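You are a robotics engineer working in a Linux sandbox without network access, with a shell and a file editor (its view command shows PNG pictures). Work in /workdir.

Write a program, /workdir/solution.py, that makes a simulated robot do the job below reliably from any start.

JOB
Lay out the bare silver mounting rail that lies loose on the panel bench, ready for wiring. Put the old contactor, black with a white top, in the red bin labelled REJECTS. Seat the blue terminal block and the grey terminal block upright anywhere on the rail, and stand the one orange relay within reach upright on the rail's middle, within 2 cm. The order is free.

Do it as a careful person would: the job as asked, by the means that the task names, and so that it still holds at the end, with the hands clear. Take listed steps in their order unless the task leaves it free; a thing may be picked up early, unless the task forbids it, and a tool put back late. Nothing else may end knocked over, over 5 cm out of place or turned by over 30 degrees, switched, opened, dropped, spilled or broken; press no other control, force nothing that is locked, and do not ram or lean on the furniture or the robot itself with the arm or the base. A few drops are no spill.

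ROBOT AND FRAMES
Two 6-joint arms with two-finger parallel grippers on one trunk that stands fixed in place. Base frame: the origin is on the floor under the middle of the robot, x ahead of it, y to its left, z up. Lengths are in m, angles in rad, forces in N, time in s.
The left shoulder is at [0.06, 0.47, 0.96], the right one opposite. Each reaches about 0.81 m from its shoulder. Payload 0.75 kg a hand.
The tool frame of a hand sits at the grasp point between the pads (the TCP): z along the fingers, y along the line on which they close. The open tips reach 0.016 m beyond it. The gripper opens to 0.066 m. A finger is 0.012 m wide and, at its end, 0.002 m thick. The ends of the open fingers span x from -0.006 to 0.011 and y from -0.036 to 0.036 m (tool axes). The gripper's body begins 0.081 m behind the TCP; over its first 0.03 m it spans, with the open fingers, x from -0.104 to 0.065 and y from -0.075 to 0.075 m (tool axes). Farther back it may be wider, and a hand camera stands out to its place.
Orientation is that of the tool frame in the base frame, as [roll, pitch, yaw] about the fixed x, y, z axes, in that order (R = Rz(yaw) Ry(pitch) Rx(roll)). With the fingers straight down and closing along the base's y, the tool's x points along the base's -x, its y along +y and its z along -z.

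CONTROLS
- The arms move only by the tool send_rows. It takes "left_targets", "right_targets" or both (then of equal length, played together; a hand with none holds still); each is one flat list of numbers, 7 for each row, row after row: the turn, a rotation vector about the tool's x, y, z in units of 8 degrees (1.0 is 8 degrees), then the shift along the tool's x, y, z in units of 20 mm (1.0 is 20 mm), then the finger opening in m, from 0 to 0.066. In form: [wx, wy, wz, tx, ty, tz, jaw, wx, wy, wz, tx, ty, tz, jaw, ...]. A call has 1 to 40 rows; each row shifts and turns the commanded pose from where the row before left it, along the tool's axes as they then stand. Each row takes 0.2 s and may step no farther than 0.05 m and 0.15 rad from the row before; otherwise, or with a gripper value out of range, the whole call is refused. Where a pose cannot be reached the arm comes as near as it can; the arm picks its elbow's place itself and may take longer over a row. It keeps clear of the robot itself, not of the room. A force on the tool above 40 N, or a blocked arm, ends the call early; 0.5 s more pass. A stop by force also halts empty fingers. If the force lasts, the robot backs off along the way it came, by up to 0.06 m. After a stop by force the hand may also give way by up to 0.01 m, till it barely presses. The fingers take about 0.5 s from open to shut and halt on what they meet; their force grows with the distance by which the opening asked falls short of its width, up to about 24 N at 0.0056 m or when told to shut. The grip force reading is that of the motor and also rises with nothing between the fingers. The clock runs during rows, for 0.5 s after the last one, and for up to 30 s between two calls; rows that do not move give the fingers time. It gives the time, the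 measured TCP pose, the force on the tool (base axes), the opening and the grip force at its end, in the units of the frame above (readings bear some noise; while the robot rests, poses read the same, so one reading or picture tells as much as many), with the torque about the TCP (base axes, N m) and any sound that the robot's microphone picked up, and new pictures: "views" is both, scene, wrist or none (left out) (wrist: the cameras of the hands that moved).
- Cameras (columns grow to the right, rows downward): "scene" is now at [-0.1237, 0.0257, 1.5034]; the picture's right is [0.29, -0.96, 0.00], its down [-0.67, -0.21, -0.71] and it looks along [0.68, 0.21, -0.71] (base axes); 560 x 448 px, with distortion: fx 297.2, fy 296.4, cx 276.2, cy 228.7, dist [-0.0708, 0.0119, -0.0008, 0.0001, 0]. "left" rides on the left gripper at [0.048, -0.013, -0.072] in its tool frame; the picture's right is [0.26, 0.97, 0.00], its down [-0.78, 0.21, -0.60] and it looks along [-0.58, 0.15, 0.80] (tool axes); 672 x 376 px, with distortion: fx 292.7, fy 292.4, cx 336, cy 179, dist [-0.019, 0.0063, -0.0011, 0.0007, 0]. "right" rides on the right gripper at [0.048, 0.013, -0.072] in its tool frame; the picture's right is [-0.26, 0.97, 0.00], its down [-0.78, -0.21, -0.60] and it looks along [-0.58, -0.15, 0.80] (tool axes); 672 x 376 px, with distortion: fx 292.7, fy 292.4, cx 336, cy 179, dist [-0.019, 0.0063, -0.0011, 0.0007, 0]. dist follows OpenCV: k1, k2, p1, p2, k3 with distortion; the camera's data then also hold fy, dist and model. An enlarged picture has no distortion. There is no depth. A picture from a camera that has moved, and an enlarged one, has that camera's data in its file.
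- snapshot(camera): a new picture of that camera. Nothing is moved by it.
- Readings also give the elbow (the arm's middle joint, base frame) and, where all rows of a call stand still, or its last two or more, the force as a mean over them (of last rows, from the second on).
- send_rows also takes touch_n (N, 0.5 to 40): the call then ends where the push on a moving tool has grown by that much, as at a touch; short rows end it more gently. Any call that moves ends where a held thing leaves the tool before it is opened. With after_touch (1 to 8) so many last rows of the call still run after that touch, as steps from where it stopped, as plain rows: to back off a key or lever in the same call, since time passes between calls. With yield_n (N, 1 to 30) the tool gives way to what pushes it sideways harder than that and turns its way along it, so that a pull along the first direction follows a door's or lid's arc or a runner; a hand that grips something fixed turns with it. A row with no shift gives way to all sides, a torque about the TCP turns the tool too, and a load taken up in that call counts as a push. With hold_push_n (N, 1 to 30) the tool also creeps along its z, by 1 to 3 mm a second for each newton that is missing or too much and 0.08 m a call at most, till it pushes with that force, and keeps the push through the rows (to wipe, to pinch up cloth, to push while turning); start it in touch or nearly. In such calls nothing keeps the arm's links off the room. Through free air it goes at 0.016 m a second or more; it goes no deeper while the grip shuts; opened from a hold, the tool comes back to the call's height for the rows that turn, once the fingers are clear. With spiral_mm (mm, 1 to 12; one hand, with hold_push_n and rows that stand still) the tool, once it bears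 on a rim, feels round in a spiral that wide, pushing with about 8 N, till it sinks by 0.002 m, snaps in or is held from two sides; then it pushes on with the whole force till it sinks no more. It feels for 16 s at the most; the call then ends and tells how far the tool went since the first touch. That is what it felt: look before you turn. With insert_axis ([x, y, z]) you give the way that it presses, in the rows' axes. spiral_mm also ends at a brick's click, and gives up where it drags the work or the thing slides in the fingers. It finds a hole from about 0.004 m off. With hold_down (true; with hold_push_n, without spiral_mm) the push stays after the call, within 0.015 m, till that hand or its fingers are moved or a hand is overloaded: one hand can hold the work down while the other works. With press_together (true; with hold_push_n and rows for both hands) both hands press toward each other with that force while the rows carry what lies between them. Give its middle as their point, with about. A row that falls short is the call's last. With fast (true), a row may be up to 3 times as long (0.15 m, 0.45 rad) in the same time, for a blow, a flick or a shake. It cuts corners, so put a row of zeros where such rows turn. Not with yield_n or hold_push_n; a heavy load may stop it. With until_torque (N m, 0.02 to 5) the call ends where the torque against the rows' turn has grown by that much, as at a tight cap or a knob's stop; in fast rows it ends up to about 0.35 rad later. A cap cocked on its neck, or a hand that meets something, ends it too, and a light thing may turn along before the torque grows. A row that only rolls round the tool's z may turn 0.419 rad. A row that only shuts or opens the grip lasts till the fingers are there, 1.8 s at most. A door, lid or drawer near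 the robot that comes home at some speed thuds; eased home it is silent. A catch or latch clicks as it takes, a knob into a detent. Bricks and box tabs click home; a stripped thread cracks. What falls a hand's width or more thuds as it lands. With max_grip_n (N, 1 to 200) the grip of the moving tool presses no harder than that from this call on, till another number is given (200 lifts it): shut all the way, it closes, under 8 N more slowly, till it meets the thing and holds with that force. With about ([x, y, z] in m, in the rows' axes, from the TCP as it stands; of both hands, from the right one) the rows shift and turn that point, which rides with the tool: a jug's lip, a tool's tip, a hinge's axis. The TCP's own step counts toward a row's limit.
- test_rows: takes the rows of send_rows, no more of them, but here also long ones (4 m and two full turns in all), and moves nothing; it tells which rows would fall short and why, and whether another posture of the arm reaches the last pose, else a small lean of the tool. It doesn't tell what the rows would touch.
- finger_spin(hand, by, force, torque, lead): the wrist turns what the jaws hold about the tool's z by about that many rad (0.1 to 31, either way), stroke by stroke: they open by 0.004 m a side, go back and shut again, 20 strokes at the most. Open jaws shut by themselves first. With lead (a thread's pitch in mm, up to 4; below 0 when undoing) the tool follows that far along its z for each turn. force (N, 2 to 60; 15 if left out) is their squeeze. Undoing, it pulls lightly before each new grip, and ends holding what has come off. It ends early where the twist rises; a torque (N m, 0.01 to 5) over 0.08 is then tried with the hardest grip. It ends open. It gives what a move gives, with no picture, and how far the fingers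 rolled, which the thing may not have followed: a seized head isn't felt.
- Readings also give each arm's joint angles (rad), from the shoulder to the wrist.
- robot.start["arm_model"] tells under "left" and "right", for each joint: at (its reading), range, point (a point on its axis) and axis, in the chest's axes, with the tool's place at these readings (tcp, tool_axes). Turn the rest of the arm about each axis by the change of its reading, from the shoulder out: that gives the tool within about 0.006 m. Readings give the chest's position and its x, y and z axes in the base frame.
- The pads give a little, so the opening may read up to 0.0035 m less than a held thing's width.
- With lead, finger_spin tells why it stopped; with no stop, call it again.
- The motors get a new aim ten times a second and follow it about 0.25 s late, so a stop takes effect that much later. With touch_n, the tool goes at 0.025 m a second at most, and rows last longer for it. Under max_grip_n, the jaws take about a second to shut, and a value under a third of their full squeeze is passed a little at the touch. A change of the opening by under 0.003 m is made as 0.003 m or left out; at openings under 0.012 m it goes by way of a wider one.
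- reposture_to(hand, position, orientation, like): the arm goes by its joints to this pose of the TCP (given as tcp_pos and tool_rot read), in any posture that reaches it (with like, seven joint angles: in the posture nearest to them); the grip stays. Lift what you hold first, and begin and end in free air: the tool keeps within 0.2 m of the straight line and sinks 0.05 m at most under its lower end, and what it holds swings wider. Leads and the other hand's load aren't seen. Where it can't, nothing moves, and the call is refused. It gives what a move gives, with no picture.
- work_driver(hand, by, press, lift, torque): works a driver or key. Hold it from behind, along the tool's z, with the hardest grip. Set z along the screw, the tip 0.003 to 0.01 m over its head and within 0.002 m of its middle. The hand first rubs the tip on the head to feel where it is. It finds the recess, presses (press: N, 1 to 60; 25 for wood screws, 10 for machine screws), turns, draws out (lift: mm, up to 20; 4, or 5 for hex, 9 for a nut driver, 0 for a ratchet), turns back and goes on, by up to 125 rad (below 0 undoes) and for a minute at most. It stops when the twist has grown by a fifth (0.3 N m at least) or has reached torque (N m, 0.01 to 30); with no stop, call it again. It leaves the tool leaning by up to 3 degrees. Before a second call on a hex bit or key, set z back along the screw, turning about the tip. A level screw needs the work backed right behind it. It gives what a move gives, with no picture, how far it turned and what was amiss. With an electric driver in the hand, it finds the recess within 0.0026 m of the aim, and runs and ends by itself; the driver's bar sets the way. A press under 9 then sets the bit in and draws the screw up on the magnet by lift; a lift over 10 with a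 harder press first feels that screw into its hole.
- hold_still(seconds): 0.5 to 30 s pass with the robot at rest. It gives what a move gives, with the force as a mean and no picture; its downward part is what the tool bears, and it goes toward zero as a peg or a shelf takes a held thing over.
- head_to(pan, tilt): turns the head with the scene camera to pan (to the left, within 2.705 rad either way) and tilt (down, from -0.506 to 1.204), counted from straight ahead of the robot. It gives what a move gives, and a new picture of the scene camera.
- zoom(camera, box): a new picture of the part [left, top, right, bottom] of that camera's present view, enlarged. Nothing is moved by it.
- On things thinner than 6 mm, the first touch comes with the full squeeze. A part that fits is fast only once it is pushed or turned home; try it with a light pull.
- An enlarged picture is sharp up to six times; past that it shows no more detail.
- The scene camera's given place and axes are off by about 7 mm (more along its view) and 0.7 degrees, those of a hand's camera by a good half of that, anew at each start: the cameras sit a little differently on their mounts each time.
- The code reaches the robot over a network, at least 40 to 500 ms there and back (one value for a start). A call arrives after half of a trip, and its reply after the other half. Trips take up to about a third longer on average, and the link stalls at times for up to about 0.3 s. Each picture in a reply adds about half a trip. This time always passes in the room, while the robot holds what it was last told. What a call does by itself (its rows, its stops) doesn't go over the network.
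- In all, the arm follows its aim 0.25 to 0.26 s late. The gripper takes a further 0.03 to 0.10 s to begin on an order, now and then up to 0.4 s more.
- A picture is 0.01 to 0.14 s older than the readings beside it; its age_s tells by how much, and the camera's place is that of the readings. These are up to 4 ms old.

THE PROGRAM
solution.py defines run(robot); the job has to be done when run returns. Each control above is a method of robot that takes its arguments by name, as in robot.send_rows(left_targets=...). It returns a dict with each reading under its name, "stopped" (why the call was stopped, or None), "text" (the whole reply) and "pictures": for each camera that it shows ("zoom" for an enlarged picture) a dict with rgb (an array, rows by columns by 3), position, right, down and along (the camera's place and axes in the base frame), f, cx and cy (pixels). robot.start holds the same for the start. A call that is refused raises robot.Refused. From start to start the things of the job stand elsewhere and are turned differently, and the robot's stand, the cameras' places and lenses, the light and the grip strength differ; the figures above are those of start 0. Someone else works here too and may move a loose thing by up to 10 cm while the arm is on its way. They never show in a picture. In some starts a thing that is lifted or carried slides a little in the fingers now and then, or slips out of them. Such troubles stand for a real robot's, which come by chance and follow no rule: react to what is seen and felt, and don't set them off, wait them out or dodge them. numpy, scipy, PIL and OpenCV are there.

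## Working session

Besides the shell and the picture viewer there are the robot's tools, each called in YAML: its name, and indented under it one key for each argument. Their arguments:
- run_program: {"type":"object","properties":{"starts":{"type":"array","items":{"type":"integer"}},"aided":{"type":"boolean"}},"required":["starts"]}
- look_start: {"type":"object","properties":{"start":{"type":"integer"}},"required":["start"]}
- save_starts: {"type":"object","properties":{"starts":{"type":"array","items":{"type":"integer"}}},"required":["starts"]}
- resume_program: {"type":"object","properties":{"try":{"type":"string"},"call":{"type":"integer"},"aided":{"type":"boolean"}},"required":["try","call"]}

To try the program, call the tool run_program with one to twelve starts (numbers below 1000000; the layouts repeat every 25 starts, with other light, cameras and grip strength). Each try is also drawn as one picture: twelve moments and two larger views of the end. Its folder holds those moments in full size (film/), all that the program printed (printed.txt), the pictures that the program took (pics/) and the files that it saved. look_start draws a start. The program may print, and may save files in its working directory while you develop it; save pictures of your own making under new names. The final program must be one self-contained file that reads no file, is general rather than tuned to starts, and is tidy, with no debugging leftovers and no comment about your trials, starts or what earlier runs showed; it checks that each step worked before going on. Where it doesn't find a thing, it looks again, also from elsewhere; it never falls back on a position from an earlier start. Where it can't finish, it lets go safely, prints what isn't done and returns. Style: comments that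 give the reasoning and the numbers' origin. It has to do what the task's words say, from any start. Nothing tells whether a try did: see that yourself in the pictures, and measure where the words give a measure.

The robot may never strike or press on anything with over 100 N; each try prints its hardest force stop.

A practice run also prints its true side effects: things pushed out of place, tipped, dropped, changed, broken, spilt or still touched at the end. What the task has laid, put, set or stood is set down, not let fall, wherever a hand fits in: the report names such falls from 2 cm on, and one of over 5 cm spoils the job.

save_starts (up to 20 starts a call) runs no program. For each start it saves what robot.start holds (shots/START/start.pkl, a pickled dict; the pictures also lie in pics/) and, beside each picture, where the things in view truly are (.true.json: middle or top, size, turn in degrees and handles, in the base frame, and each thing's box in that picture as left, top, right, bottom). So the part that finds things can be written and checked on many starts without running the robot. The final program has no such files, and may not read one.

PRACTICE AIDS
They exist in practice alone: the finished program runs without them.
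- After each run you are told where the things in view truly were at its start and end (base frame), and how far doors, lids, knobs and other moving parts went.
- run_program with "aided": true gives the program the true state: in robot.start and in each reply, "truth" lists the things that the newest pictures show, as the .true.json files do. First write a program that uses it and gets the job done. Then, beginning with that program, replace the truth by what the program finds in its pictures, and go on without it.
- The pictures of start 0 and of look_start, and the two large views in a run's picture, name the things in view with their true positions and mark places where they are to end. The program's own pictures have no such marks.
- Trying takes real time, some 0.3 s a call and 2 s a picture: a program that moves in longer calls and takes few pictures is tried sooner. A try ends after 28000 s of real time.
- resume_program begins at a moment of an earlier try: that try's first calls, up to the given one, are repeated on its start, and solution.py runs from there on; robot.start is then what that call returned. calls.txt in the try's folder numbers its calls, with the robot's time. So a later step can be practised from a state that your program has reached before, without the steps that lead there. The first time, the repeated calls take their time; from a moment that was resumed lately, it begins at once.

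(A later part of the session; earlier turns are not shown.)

View /workdir/runs/029_start301/film.png

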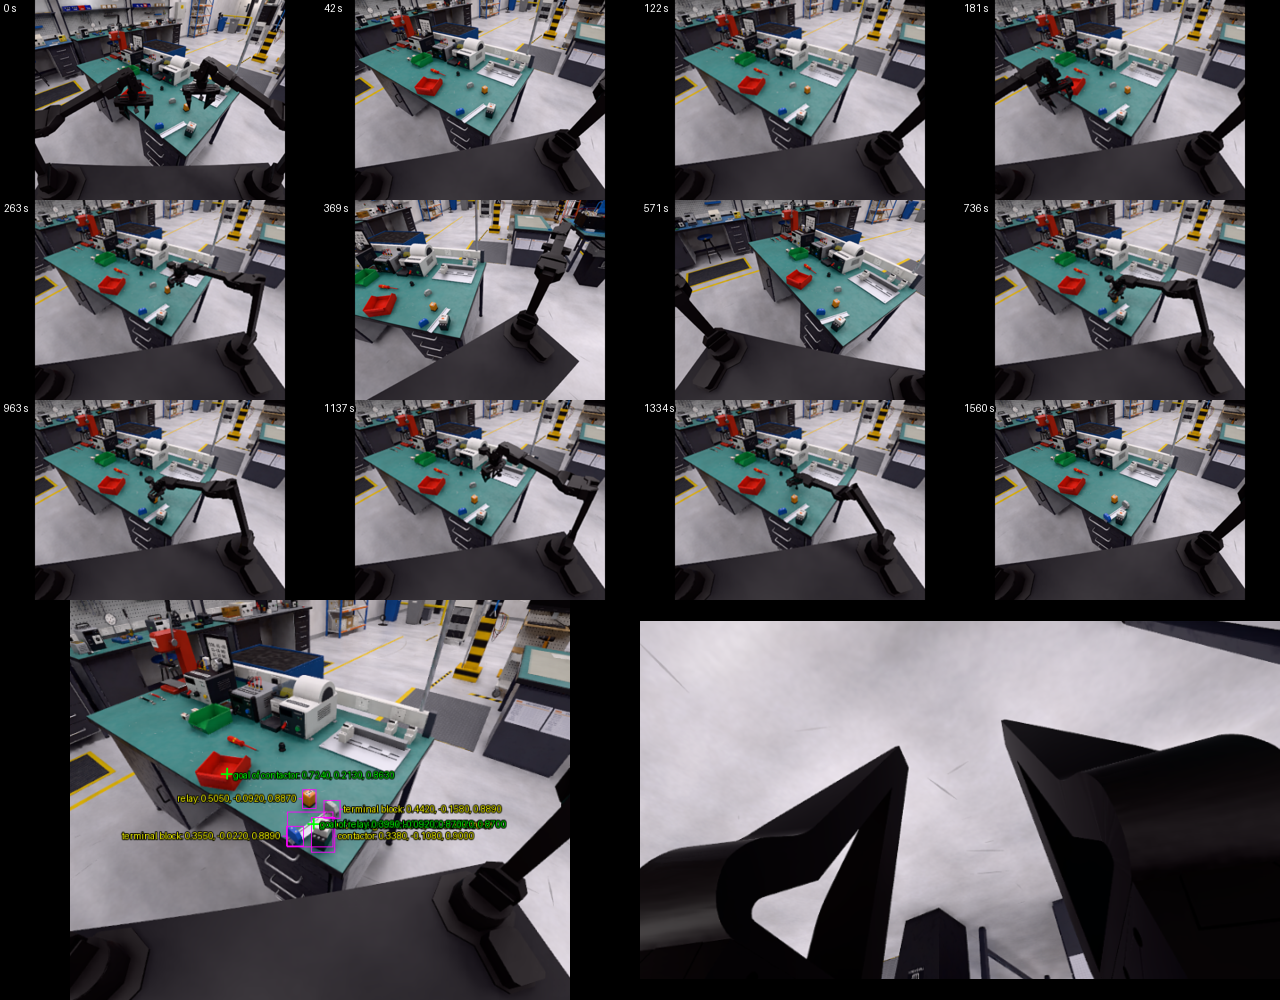

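```bash
cd /workdir; wc -l src/*; cat src/2_vision.py
```

```text
  227 src/1_shapes.py
  394 src/2_vision.py
  235 src/3_bench.py
  541 src/4_hand.py
  275 src/5_plan.py
  250 src/6_job.py
 1922 total

# ---------------------------------------------------------------- pictures

BENCH_RGB = np.array([92.0, 155.0, 152.0])    # the bench mat in neutral light: the white balance


class View:
    """An undistorted picture with its camera, and for each paint a map (0..1) of where it shows."""

    def __init__(self, picture, close=False):
        self.close = close       # from a hand, whose own shade may dim the paints
        self.focal = np.array([picture["f"], picture.get("fy", picture["f"])], float)
        self.centre = np.array([picture["cx"], picture["cy"]], float)
        left, _, right = np.linalg.svd(
            np.column_stack([picture["right"], picture["down"], picture["along"]]))
        self.pose = pose_of(picture["position"], left @ right)
        rgb = np.asarray(picture["rgb"])
        if "dist" in picture:
            lens = np.array([[self.focal[0], 0, self.centre[0]],
                             [0, self.focal[1], self.centre[1]], [0, 0, 1]])
            rgb = cv2.undistort(rgb, lens, np.asarray(picture["dist"], float))
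        self.size = np.array(rgb.shape[1::-1])
        rgb = cv2.GaussianBlur(rgb.astype(np.float32), (0, 0), 0.6)
        green, blue = self.tints(rgb)
        mat = (green > 0.27) & (green < 1.0) & (np.abs(blue) < 0.25) & (rgb[..., 1] > 70)
        if mat.mean() > 0.02:
            rgb = (rgb * (BENCH_RGB / np.median(rgb[mat], axis=0))).astype(np.float32)
        self.rgb = rgb
        # After balancing, (green, blue) is about (0.5, 0) for the mat, (0, 0) for grey, (1.6, 0.9)
        # for blue, (-0.5, -1.3) for orange and (-2, -0.5) for red; the ramps lie in between.
        # In the bin, white turns pink (green -0.45) and black a dim red.
        green, blue = self.tints(rgb)
        bright = rgb.max(2)
        red = ramp(green, -0.7, -1.0) * (ramp(bright, 35, 55) if close else ramp(bright, 70, 90))
        self.paints = np.array([
            ramp(blue, 0.25, 0.45) * ramp(bright, 45, 70),
            ramp(blue, -0.3, -0.5) * ramp(green, 0.05, -0.15) * ramp(green, -1.15, -0.9)
            * ramp(bright, 60, 90),
            red,
            ramp(green, 0.36, 0.22) * ramp(green, -0.7, -0.5) * ramp(np.abs(blue), 0.32, 0.2)
            * (ramp(bright, 30, 45) if close else ramp(bright, 65, 90)),
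            ramp(bright, 85, 60) * (1 - red),
            ramp(green, 0.24, 0.36) * ramp(np.abs(blue), 0.3, 0.18) * ramp(bright, 60, 85),
        ], np.float32)

    @staticmethod
    def tints(rgb):
        """Log ratios green/red and blue/green, which shading leaves alone."""
        logs = np.log(rgb + 4)
        return logs[..., 1] - logs[..., 0], logs[..., 2] - logs[..., 1]

    def project(self, points):
        local = (np.asarray(points) - self.pose[:3, 3]) @ self.pose[:3, :3]
        return local[..., :2] / np.maximum(local[..., 2:], 1e-3) * self.focal + self.centre, local[..., 2]

    def rays(self, pixels):
        flat = (np.asarray(pixels, float) - self.centre) / self.focal
        return np.concatenate([flat, np.ones(flat.shape[:-1] + (1,))], -1) @ self.pose[:3, :3].T

    def at_height(self, pixels, z):
        """Where the pixels' rays come down to height z (far away, for rays that never do)."""
        rays = self.rays(pixels)
        return self.pose[:3, 3] + rays * ((z - self.pose[2, 3]) / np.minimum(rays[..., 2:], -1e-3))

    def shows(self, pixels, border=0):
        return ((pixels >= border) & (pixels <= self.size - 1 - border)).all(-1)

    def paint_at(self, paints, pixels):
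        """The share of the given paints at the nearest pixels."""
        column, row = np.moveaxis(np.clip(np.rint(pixels), 0, self.size - 1).astype(int), -1, 0)
        return self.paints[paints, row, column]

    def first_hits(self, pixels, things):
        """Depth, paint and index of the thing that each pixel would show (inf, -1, -1 for none)."""
        rays = self.rays(pixels)
        units = rays / norm(rays, axis=1)[:, None]
        depth = np.full(len(rays), np.inf)
        paint, owner = np.full((2, len(rays)), -1)
        for index, (shape, pose) in enumerate(things):
            to_middle = carry(pose, shape.middle) - self.pose[:3, 3]
            near = np.flatnonzero(to_middle @ to_middle - (units @ to_middle) ** 2 < shape.radius ** 2)
            if not len(near):
                continue
            eye = (self.pose[:3, 3] - pose[:3, 3]) @ pose[:3, :3]
            local = rays[near] @ pose[:3, :3]
            for planes, solid_paint in zip(shape.faces, shape.paints):
                rate = local @ planes[:, :3].T
                rate[np.abs(rate) < 1e-12] = 1e-12
                crossing = -(planes[:, :3] @ eye + planes[:, 3]) / rate
                enter = np.where(rate < 0, crossing, -np.inf).max(1)
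                leave = np.where(rate > 0, crossing, np.inf).min(1)
                hit = (enter > 0) & (enter < leave) & (enter < depth[near])
                depth[near[hit]], paint[near[hit]], owner[near[hit]] = enter[hit], solid_paint, index
        return depth, paint, owner


def sample(image, pixels):
    return cv2.remap(image, pixels.astype(np.float32), None, cv2.INTER_LINEAR,
                     borderMode=cv2.BORDER_REPLICATE)


# ---------------------------------------------------------------- laying shapes on pictures
# A "thing" below is a pair (shape, pose).

# Points of a shape where its paint ends, their pixels and outward normals, the paint, and whether
# what lies behind is another thing of the same paint.
Outline = namedtuple("Outline", "points pixels normals paints alike")


def outline(view, things, index, spacing=4):
    """The visible outline of one of the things, a point every few pixels; None if nothing shows."""
    shape, pose = things[index]
    ends, depth = view.project(carry(pose, shape.edges))
    counts = np.minimum(norm(ends[:, 0] - ends[:, 1], axis=1) / spacing, 120).astype(int)
    counts[depth.max(1) < 0.02] = 0
    edge = np.repeat(np.arange(len(counts)), counts)
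    share = (np.arange(len(edge)) - (np.cumsum(counts) - counts)[edge] + 0.5) / counts[edge]
    along = shape.edges[edge, 1] - shape.edges[edge, 0]
    points = shape.edges[edge, 0] + share[:, None] * along
    pixels, depth = view.project(carry(pose, points))
    keep = view.shows(pixels, 4) & (depth > 0.02)
    keep[keep] = view.first_hits(pixels[keep], things)[0] > depth[keep] - 0.0004
    if not keep.any():
        return None
    points, pixels, paints = points[keep], pixels[keep], shape.edge_paints[edge[keep]]
    tangents = view.project(carry(pose, points + 0.01 * along[keep]))[0] - pixels
    normals = tangents[:, ::-1] * (-1, 1) / norm(tangents, axis=1)[:, None]
    # Look close by and a little farther out on both sides: the thing's paint must fill just one.
    probes = pixels + np.array([0.3, 2.3, -0.3, -2.3])[:, None, None] * normals
    _, seen, owner = (v.reshape(4, -1) for v in view.first_hits(probes.reshape(-1, 2), things))
    own = (seen == paints) & (owner == index)
    keep = (own[0] == own[1]) & (own[2] == own[3]) & (own[0] != own[2])
    if not keep.any():
        return None
    normals[own[0]] *= -1
    alike = np.where(own[0], seen[3], seen[1]) == paints
    return Outline(points[keep], pixels[keep], normals[keep], paints[keep], alike[keep])


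def find_edges(view, line, reach):
    """For each outline point, how far out (pixels, within reach) the edge lies, and if there is one."""
    side = 6                                                  # half pixels averaged on either side
    steps = np.arange(-2 * reach - side, 2 * reach + side + 1) / 2
    inner = np.arange(side, len(steps) - side)
    probes = line.pixels[:, None] + steps[:, None] * line.normals[:, None]

    def drop(profile):
        total = np.cumsum(np.insert(profile, 0, 0, axis=1), axis=1)
        return (total[:, inner] - total[:, inner - side]
                - total[:, inner + side + 1] + total[:, inner + 1]) / side

    strength = np.zeros((len(probes), len(inner)))
    for paint in np.unique(line.paints):
        rows = line.paints == paint
        strength[rows] = drop(sample(view.paints[paint], probes[rows]))
    if reach <= 4:
        # Labels reach up to some edges; there it is enough that the mat begins.
        strength = np.maximum(strength, -0.8 * drop(sample(view.paints[TEAL], probes)))
    rows = line.alike | view.close
    if rows.any():
        # With like paint on both sides only a step in brightness tells, so trust it close by alone.
        contrast = np.abs(drop(np.log(sample(view.rgb, probes[rows]).mean(2) + 20)))
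        strength[rows] = np.maximum(strength[rows] * ~line.alike[rows, None],
                                    0.75 * contrast / (contrast + 0.06) * (np.abs(steps[inner]) <= 4))
    best = np.argmax(strength - 0.15 * np.abs(steps[inner]) / reach, axis=1)
    found = strength[np.arange(len(best)), best] > 0.5
    offsets = steps[inner][best]
    for _ in range(2):
        # To a fraction of a pixel: where the colour is half way between its two sides.
        across = offsets[:, None] + np.arange(-2.5, 2.6, 0.5)
        colours = sample(view.rgb, line.pixels[:, None] + across[..., None] * line.normals[:, None])
        colours = colours - colours[:, -2:].mean(1, keepdims=True)
        inside = colours[:, :2].mean(1, keepdims=True)
        share = np.clip((colours * inside).sum(2) / ((inside ** 2).sum(2) + 1), 0, 1)
        offsets = offsets + np.clip(share.sum(1) / 2 - 2.75, -1, 1)
    return offsets, found & view.shows(line.pixels + offsets[:, None] * line.normals, 3)


def agreement(view, things, index):
    """How well a thing's outline and filling match the picture (0..1), and on how many points."""
    line = outline(view, things, index)
    if line is None:
        return 0.0, 0
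    offsets, found = find_edges(view, line, 3)
    good = found & (np.abs(offsets) < 1.5)
    # Where the same paint goes on beyond the outline, a missing edge counts only half.
    mute = ~good & (view.paint_at(line.paints, line.pixels + 3 * line.normals) > 0.5) \
        & (view.paint_at(line.paints, line.pixels - 2 * line.normals) > 0.5)
    score = good.sum() / (len(good) - 0.5 * mute.sum())
    low, high = line.pixels.min(0), line.pixels.max(0)
    grid = np.stack(np.meshgrid(*np.linspace(low, high, 16).T), -1).reshape(-1, 2)
    _, paint, owner = view.first_hits(grid, things)
    paint, grid = paint[owner == index], grid[owner == index]
    if len(grid):
        # Labels and screws cover up to half of a part. In a hand's shade, a whole face may look dark.
        filling = np.maximum(view.paint_at(paint, grid), 0.5 * view.close * view.paint_at(DARK, grid))
        score *= ramp(filling.mean(), 0.2, 0.5)
    return float(score), len(good)


def best_shift(view, line, radius, stride=2):
    """The shift within radius (pixels) that best lays an outline on its paint, and its score."""
    span = np.arange(-(radius // stride), radius // stride + 1) * stride
    shifts = np.stack(np.meshgrid(span, span), -1).reshape(-1, 2)
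    every = slice(None, None, len(line.pixels) // 60 + 1)
    pixels, normals, paints = line.pixels[every, None], line.normals[every, None], line.paints[every, None]
    gap = 1.0 + stride
    inside, outside = pixels - gap * normals + shifts, pixels + gap * normals + shifts
    scores = (np.maximum(view.paint_at(paints, inside) - view.paint_at(paints, outside), 0)
              * view.shows(outside)).mean(0)
    best = np.argmax(scores - 0.05 * norm(shifts, axis=1) / radius)
    return shifts[best], scores[best]


def fit(view, things, play, reaches=(10, 6, 3, 3), used=None, riding=(), pivot=None, shift=None):
    """Adjust poses till the outlines lie on the picture's edges; returns the things, adjusted.

    play maps a thing's index, or "camera", to how far it may be off: three shifts and three turns,
    in the base frame's axes. The camera (view.pose, changed in place) turns about pivot, and the
    riding things go with it. Only the used things' edges count. shift, in pixels, is a first guess
    of where they lie. Each round seeks the edges within its reach and solves by Gauss-Newton, with
    Cauchy weights against stray edges.
    """
    things, first, first_camera = list(things), list(things), view.pose
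    keys = list(play)
    spread = np.concatenate([play[key] for key in keys])
    change = np.zeros(len(spread))
    used = [k for k in range(len(things)) if k not in riding] if used is None else used
    pivot = first_camera[:3, 3] if pivot is None else pivot

    def moved(pose, about, by):
        return pose_of(about + by[:3], turn(by[3:])) @ pose_of(-about) @ pose

    for reach in reaches if shift is None else (None, *reaches):
        matches = []
        for index in used:
            line = outline(view, things, index)
            if line is not None and reach is None:
                matches.append((index, line.points, line.normals, line.pixels + shift))
            elif line is not None:
                offsets, found = find_edges(view, line, reach)
                edges = line.pixels + offsets[:, None] * line.normals
                matches.append((index, line.points[found], line.normals[found], edges[found]))
        for _ in range(4):
            matrix, pull = np.diag(spread ** -2), -change / spread ** 2
            for index, points, normals, edges in matches:
                pose = things[index][1]
                points = carry(pose, points)
                pixels, depth = view.project(points)
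                misses = ((edges - pixels) * normals).sum(1)
                slope = np.column_stack([normals * view.focal, -(normals * (pixels - view.centre)).sum(1)])
                slope = slope / depth[:, None] @ view.pose[:3, :3].T
                jacobian = np.zeros((len(misses), len(keys), 6))
                if index in play:
                    jacobian[:, keys.index(index)] = np.hstack([slope, np.cross(points - pose[:3, 3], slope)])
                if "camera" in play:
                    slot = keys.index("camera")
                    arm = points - pivot - change[6 * slot:6 * slot + 3]
                    jacobian[:, slot] = -np.hstack([slope, np.cross(arm, slope)])
                jacobian = jacobian.reshape(len(misses), len(spread))
                # Points of one edge share their error, so each counts as a fraction of a measurement.
                weights = np.full(len(misses), 0.02) if reach is None \
                    else (0.5 / reach) / (1 + (4 * misses / reach) ** 2)
                matrix += jacobian.T @ (jacobian * weights[:, None])
                pull += jacobian.T @ (weights * misses)
            change += np.linalg.solve(matrix, pull)
            for key, by in zip(keys, change.reshape(-1, 6)):
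                if key == "camera":
                    view.pose = moved(first_camera, pivot, by)
                    for index in riding:
                        things[index] = first[index][0], moved(first[index][1], pivot, by)
                else:
                    things[key] = first[key][0], moved(first[key][1], first[key][1][:3, 3], by)
    return things


def level_play(shift, spin):
    """Play for a thing that stays on its level, as it rests."""
    return np.array([shift, shift, 1e-6, 1e-6, 1e-6, spin])


def free_play(shift, spin):
    return np.repeat([shift, spin], 3)


# ---------------------------------------------------------------- finding things

# Agreements: one that no other pose would beat, a good match, and the least that is believed.
CLEAN, SURE, LIKELY = 0.93, 0.8, 0.55
KEY_PAINT = {"bin": RED, "blue block": BLUE, "relay": ORANGE,
             "contactor": LIGHT, "rail": LIGHT, "grey block": LIGHT}


def things_of(poses):
    return [(SHAPES[name], pose) for name, pose in poses.items()]


def refine(view, name, pose, others, play=level_play(0.02, 0.3), reaches=(8, 5, 3, 3), known=False):
    """Fit one thing among the others, which may hide it; returns (score, pose).

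    A sliver proves little, so the score fades as less than half of the outline stays unhidden. But
    nor does it speak against a thing that is known to have been there: that one stays likely.
    """
    things = fit(view, [(SHAPES[name], pose)] + others, {0: play}, reaches, used=[0])
    score, count = agreement(view, things, 0)
    whole = outline(view, things[:1], 0)
    if whole is None or count < 10:
        return (LIKELY + 0.05 if known and whole and len(whole.points) > 3 * count else 0.0), pose
    return score * max(ramp(count / len(whole.points), 0.1, 0.45), SURE * known), things[0][1]


def merit(found):
    """Of a (score, pose). A thing is taken to have fallen over only if that fits clearly better."""
    return -1 if found[1] is None else found[0] - 0.08 * (lean_of(found[1]) > 0.5)


def seeds_for(view, name, others, allowed):
    """Places about 35 mm apart where the thing's paint shows and no other thing accounts for it."""
    shape = SHAPES[name]
    mask = ((view.paints[KEY_PAINT[name]] > 0.5) & (view.rgb.max(2) > 70)).astype(np.uint8)
    if KEY_PAINT[name] == LIGHT:
        # Light patches over 90 mm across (floor, base plate, printer) are none of the parts.
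        width = int(0.09 * view.focal[0] / view.project(view.at_height(view.size / 2, BENCH_Z))[1])
        if 3 < width < 120:
            disc = cv2.getStructuringElement(cv2.MORPH_ELLIPSE, (width, width))
            mask -= cv2.morphologyEx(mask, cv2.MORPH_OPEN, disc) & mask
    mask = cv2.erode(mask, np.ones((3, 3), np.uint8))
    pixels = 2.0 * np.argwhere(mask[::2, ::2])[:, ::-1]
    height = 0.06 if name == "contactor" else shape.middle[2]        # where the key paint is
    places = view.at_height(pixels, BENCH_Z + height)
    keep = allowed(places)
    keep[keep] = view.first_hits(pixels[keep], others)[1] != KEY_PAINT[name]
    places, seeds = places[keep], []
    spacing = 0.08 if name == "bin" else 0.035
    while len(places):
        cells, which, counts = np.unique(np.floor(places[:, :2] / spacing), axis=0,
                                         return_inverse=True, return_counts=True)
        if counts.max() < 3:
            break
        seed = places[which.ravel() == counts.argmax()].mean(0)
        seed = places[norm(places - seed, axis=1) < 1.5 * spacing].mean(0) * 0.5 + seed * 0.5
        seeds.append(seed)
        gone = (norm(places - seed, axis=1) < spacing) | (which.ravel() == counts.argmax())
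        places = places[~gone]
    return seeds[:40]


def stands_out(view, name, pose, others):
    """Whether a match lies within the picture, and is no patch of floor nor a piece of another thing."""
    line = outline(view, [(SHAPES[name], pose)] + others, 0)
    if line is None or view.shows(view.project(carry(pose, SHAPES[name].frame))[0]).mean() < 0.8:
        return False
    within, beyond = line.pixels - 2 * line.normals, line.pixels + 3 * line.normals
    return ((view.paint_at(TEAL, beyond) + view.paint_at(RED, beyond)).mean() > 0.15
            and (view.first_hits(within, others)[1] != line.paints).mean() > 0.3)


def search(view, name, others, allowed):
    """Seek a thing wherever allowed(places) holds, upright first; returns (score, pose)."""
    shape = SHAPES[name]
    seeds = seeds_for(view, name, others, allowed)
    spin = {"rail": 6, "bin": 10}.get(name, 15) * DEG
    best = (0.0, None)
    for rest in RESTS[name]:
        guesses = []
        for seed in seeds:
            scale = view.focal[0] / view.project(seed)[1]                # pixels a metre
            radius = int(scale * (0.06 if name == "bin" else 0.035)) + 2
            for yaw in np.arange(0, rest.period - 1e-6, spin):
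                axes = turn(yaw * UP) @ rest.axes
                pose = resting(name, axes, *seed[:2])
                line = outline(view, [(shape, pose)], 0, spacing=3)
                if line is None or len(line.points) < 10:
                    continue
                shift, score = best_shift(view, line, radius, stride=max(2, radius // 12))
                middle = middle_of(name, pose)
                place = view.at_height(view.project(middle)[0] + shift, middle[2])
                guesses.append((score, resting(name, axes, *place[:2])))
        tried = []
        for score, pose in sorted(guesses, key=lambda guess: -guess[0]):
            if score < 0.2 or len(tried) == 8:
                break
            if any(norm((pose - other)[:3, 3]) < 0.012 and angle_between(pose, other) < 1.5 * spin
                   for other in tried):
                continue
            tried.append(pose)
            found = refine(view, name, pose, others)
            if (merit(found) > merit(best) and allowed(middle_of(name, found[1])[None])[0]
                    and stands_out(view, name, found[1], others)):
                best = found
        if best[0] > CLEAN:
            break
    return best
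```

```bash
cd /workdir; cat src/3_bench.py; cat runs/029_start301/printed.txt; cat runs/029_start341/printed.txt
```

```text
# ---------------------------------------------------------------- the map of the bench

SHOULDERS = {"left": np.array([0.06, 0.47, 0.96]), "right": np.array([0.06, -0.47, 0.96])}
HEAD_TILT = 0.8          # looks at the bench 0.5 m ahead
CLUTTER_HEIGHT = 0.04    # taken for whatever else lies on the mat (tools, a cable gland, a base plate)

# A grid of places on the bench's plane, and those that an arm's 0.81 m could get to.
CELL = 0.003
GRID = np.stack(np.meshgrid(np.arange(0.1, 1.0, CELL), np.arange(-1.0, 1.1, CELL), BENCH_Z,
                            indexing="ij"), -1)[:, :, 0]
IN_REACH = np.min([norm(GRID - shoulder, axis=2) for shoulder in SHOULDERS.values()], axis=0) < 0.81


class Trouble(Exception):
    """A step did not go as planned."""


def cells_of(points):
    """Grid rows and columns of points, ready for indexing."""
    return tuple(np.clip(np.rint((points[..., k] - GRID[0, 0, k]) / CELL), 0, GRID.shape[k] - 1).astype(np.int32)
                 for k in (0, 1))


def hull_cells(points):
    """The cells within the convex hull of points, seen from above."""
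    mask = np.zeros(GRID.shape[:2], np.uint8)
    cv2.fillConvexPoly(mask, cv2.convexHull(np.column_stack(cells_of(points)[::-1])), 1)
    return mask > 0


def distance_to(mask):
    return CELL * cv2.distanceTransform(1 - mask.astype(np.uint8), cv2.DIST_L2, 5)


def mat_cells(view):
    """The cells where the picture shows bare mat, and all of the bench's top that lies between them."""
    pixels, depth = view.project(GRID)
    bare = (depth > 0) & view.shows(pixels) & (view.paint_at(TEAL, pixels) > 0.5)
    count, labels, stats, _ = cv2.connectedComponentsWithStats((distance_to(~bare) > CELL).astype(np.uint8))
    if count < 2:
        return bare, np.zeros_like(bare)
    return bare, hull_cells(GRID[labels == 1 + stats[1:, cv2.CC_STAT_AREA].argmax()])


class Obstacles:
    """What stands on the bench, taken as columns from the bench up to each solid's top."""

    def __init__(self, poses, clutter):
        layers = {BENCH_Z + CLUTTER_HEIGHT: clutter}
        for name, pose in poses.items():
            for solid in SHAPES[name].solids:
                corners = carry(pose, solid)
                top = np.ceil(corners[:, 2].max() / 0.002) * 0.002
                layers[top] = hull_cells(corners) | layers.get(top, False)
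        self.layers = [(top, distance_to(mask)) for top, mask in layers.items() if mask.any()]

    def gap(self, points, above=0.0):
        """Each point's distance to the nearest column that reaches higher than above; 0.1 at most."""
        cells, heights = cells_of(points), points[..., 2].astype(np.float32)
        squares = np.full(heights.shape, 0.01, np.float32)
        for top, distances in self.layers:
            if top > above:
                squares = np.minimum(squares, distances[cells] ** 2 + np.maximum(heights - np.float32(top), 0) ** 2)
        return np.sqrt(squares)


class Bench:
    """Where the things are, as the scene camera sees them. A thing in a hand is not in the map."""

    def __init__(self, robot):
        self.robot = robot
        self.poses = {}
        self.pan = robot.start["head pan, tilt"][0]
        self.top = np.zeros(GRID.shape[:2], bool)
        self.clutter = np.zeros(GRID.shape[:2], bool)
        self.scene = None
        self.camera_rise = 0.0       # of the scene camera, above its given place
        self.seen_close = None       # a thing that a hand has just seen better than the next survey can

    def obstacles(self, without=None):
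        return Obstacles(self.others(without), self.clutter)

    def others(self, name):
        return {other: pose for other, pose in self.poses.items() if other != name}

    def scene_view(self, picture):
        view = View(picture)
        view.pose = shifted(view.pose, self.camera_rise * UP)
        return view

    def turn_head(self, pan):
        self.scene = self.scene_view(self.robot.head_to(pan=float(pan), tilt=HEAD_TILT)["pictures"]["scene"])

    def aim(self):
        """Find the bench's top and face the part of it that is within reach."""
        self.top[:] = False
        for pan in (self.pan, 0.7, -0.7):
            self.turn_head(pan)
            self.top |= mat_cells(self.scene)[1]
            if (self.top & IN_REACH).sum() * CELL ** 2 > 0.1:
                break
        if not (self.top & IN_REACH).any():
            raise Trouble("the bench is not in sight")
        middle = GRID[self.top & IN_REACH].mean(0) - self.scene.pose[:3, 3]
        self.pan = np.arctan2(middle[1], middle[0])
        self.turn_head(self.pan)
        self.top = hull_cells(GRID[self.top | mat_cells(self.scene)[1]])

    def enlarged(self, points):
        """A new scene picture, enlarged to the part that shows these points."""
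        pixels = np.clip(self.scene.project(points)[0], 0, self.scene.size)
        low, high = np.maximum(pixels.min(0) - 8, 0), np.minimum(pixels.max(0) + 8, self.scene.size)
        return self.scene_view(self.robot.zoom(camera="scene", box=[int(v) for v in (*low, *high)])["pictures"]["zoom"])

    def overview(self):
        places = GRID[self.top & IN_REACH]
        return self.enlarged(np.concatenate([places, places + 0.08 * UP]))

    def level_under(self, name, pose):
        """The height of what a thing at this place must be resting on."""
        if name in ("bin", "rail"):
            return BENCH_Z
        if "bin" in self.poses:
            x, y, _ = carry(inv(self.poses["bin"]), middle_of(name, pose))
            if abs(x) < 0.07 and abs(y) < 0.08:
                return BENCH_Z + BIN_FLOOR
        if "rail" in self.poses:
            x, y, _ = carry(inv(self.poses["rail"]) @ pose, SHAPES[name].frame).T
            if ((np.abs(x) < 0.097) & (np.abs(y) < 0.013)).any() or (y.min() < 0 < y.max() and abs(x.mean()) < 0.1):
                return BENCH_Z + RAIL_TOP
        return BENCH_Z

    def settle(self, view, name, pose, known=False):
        """Fit a thing near this pose, resting on whatever lies there; returns (score, pose)."""
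        others = things_of(self.others(name))
        score, pose = refine(view, name, pose, others, known=known)
        rise = self.level_under(name, pose) - lowest_of(name, pose)
        if abs(rise) > 0.001:
            # Slide it along the line of sight, which leaves its picture as it is.
            middle = middle_of(name, pose)
            place = view.at_height(view.project(middle)[0], middle[2] + rise)
            score, pose = refine(view, name, shifted(pose, place - middle), others, known=known)
        return score, pose

    def seek(self, view, name, around=None):
        """Search the bench within reach, or only near a place; returns (score, pose)."""
        region = IN_REACH & (distance_to(self.top) < 0.012)
        if around is not None:
            region &= norm(GRID - around, axis=2) < 0.2
        score, pose = search(view, name, things_of(self.others(name)), lambda places: region[cells_of(places)])
        return (score, pose) if pose is None else self.settle(view, name, pose)

    def update(self, view, names, anywhere=True, least=LIKELY):
        """Find the named things in a picture: where they were, else nearby, else anywhere.

        Only a part can have got farther than nearby, by falling from a hand on the way.
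        """
        scores, sought_among = {}, {}
        for _ in range(2):         # twice, as a half hidden thing matches only once its screen is known
            for name in names:
                last = self.poses.get(name)
                best = (0.0, None) if last is None else self.settle(view, name, last, known=True)
                if best[0] < CLEAN and sought_among.get(name) != set(self.others(name)):
                    sought_among[name] = set(self.others(name))
                    if last is not None:
                        nearby = self.seek(view, name, last[:3, 3])
                        best = nearby if merit(nearby) > merit(best) + 0.03 else best
                    if best[0] < LIKELY and anywhere and (last is None or name in BASES):
                        best = max(best, self.seek(view, name), key=merit)
                scores[name] = best[0]
                if best[0] > least:
                    self.poses[name] = best[1]
        return scores

    def calibrate(self):
        """Correct the scene camera's height by how large the things seem, then start the map afresh.

        The camera's 7 mm and 0.7 degrees add up to 15 mm or so at the bench, which spoils a large outline's fit.
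        """
        self.aim()
        view = self.overview()
        given = view.pose[2, 3]
        for _ in range(2):         # twice, as the bin may at first match only in a wrong pose
            self.update(view, list(SHAPES))
            play = {k: level_play(0.03, 0.3) for k in range(len(self.poses))}
            fit(view, things_of(self.poses), {"camera": np.array([1e-6, 1e-6, 0.015, 1e-6, 1e-6, 1e-6]), **play})
            self.poses = {}
        self.camera_rise += view.pose[2, 3] - given
        self.aim()

    def glance(self):
        """Bring the map up to date with an arm in the picture: what it hides stays as it was."""
        return self.update(self.overview(), list(self.poses), anywhere=False, least=SURE)

    def survey(self):
        """Map the bench, with the arms out of the picture."""
        view = self.overview()
        scores = self.update(view, [name for name in SHAPES if name != self.seen_close])
        self.seen_close = None
        for name in [name for name in self.poses if scores.get(name, 1) < SURE]:
            # A weak match gets a second chance, enlarged further.
            around = middle_of(name, self.poses[name]) + np.array(box(*[both(SHAPES[name].radius + 0.04)] * 2, [0]))
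            scores[name] = max(scores[name], self.update(self.enlarged(around), [name], anywhere=False)[name])
            if scores[name] <= LIKELY and name in BASES:
                del self.poses[name]
        self.find_clutter(view)
        return scores

    def missing(self):
        return [name for name in SHAPES if name not in self.poses]

    def find_clutter(self, view):
        """Clutter is what is neither mat nor a known thing, and over 12 mm wide (unlike scratches)."""
        bare, top = mat_cells(view)
        known = ~top
        for name, pose in self.poses.items():
            known |= hull_cells(view.at_height(view.project(carry(pose, SHAPES[name].corners))[0], BENCH_Z))
        unknown = ~bare & (distance_to(known) > 0.008)
        self.clutter = unknown & (distance_to(distance_to(~unknown) > 0.007) < 0.01)

    def is_done(self, name):
        """Whether a part is where the job wants it, with some room to spare."""
        if name not in self.poses or BASES[name] not in self.poses:
            return False
        pose = inv(self.poses[BASES[name]]) @ self.poses[name]
        x, y, _ = np.abs(middle_of(name, pose))
        if name == "contactor":
            return x < 0.055 and y < 0.065 and lowest_of(name, pose) < 0.015
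        if lean_of(pose) > 10 * DEG or pose[2, 3] < RAIL_TOP / 2:
            return False
        if name == "relay":
            return x < 0.014 and y < 0.008
        return x < 0.091 and y < 0.012 and abs(pose[0, 0]) < np.sin(30 * DEG)
Looking again, as the contactor is not where it was.
The contactor was not found.
Not done: the contactor is not in the bin.
Not done: the relay is not on the rail.
Not done: the grey block is not on the rail.
```

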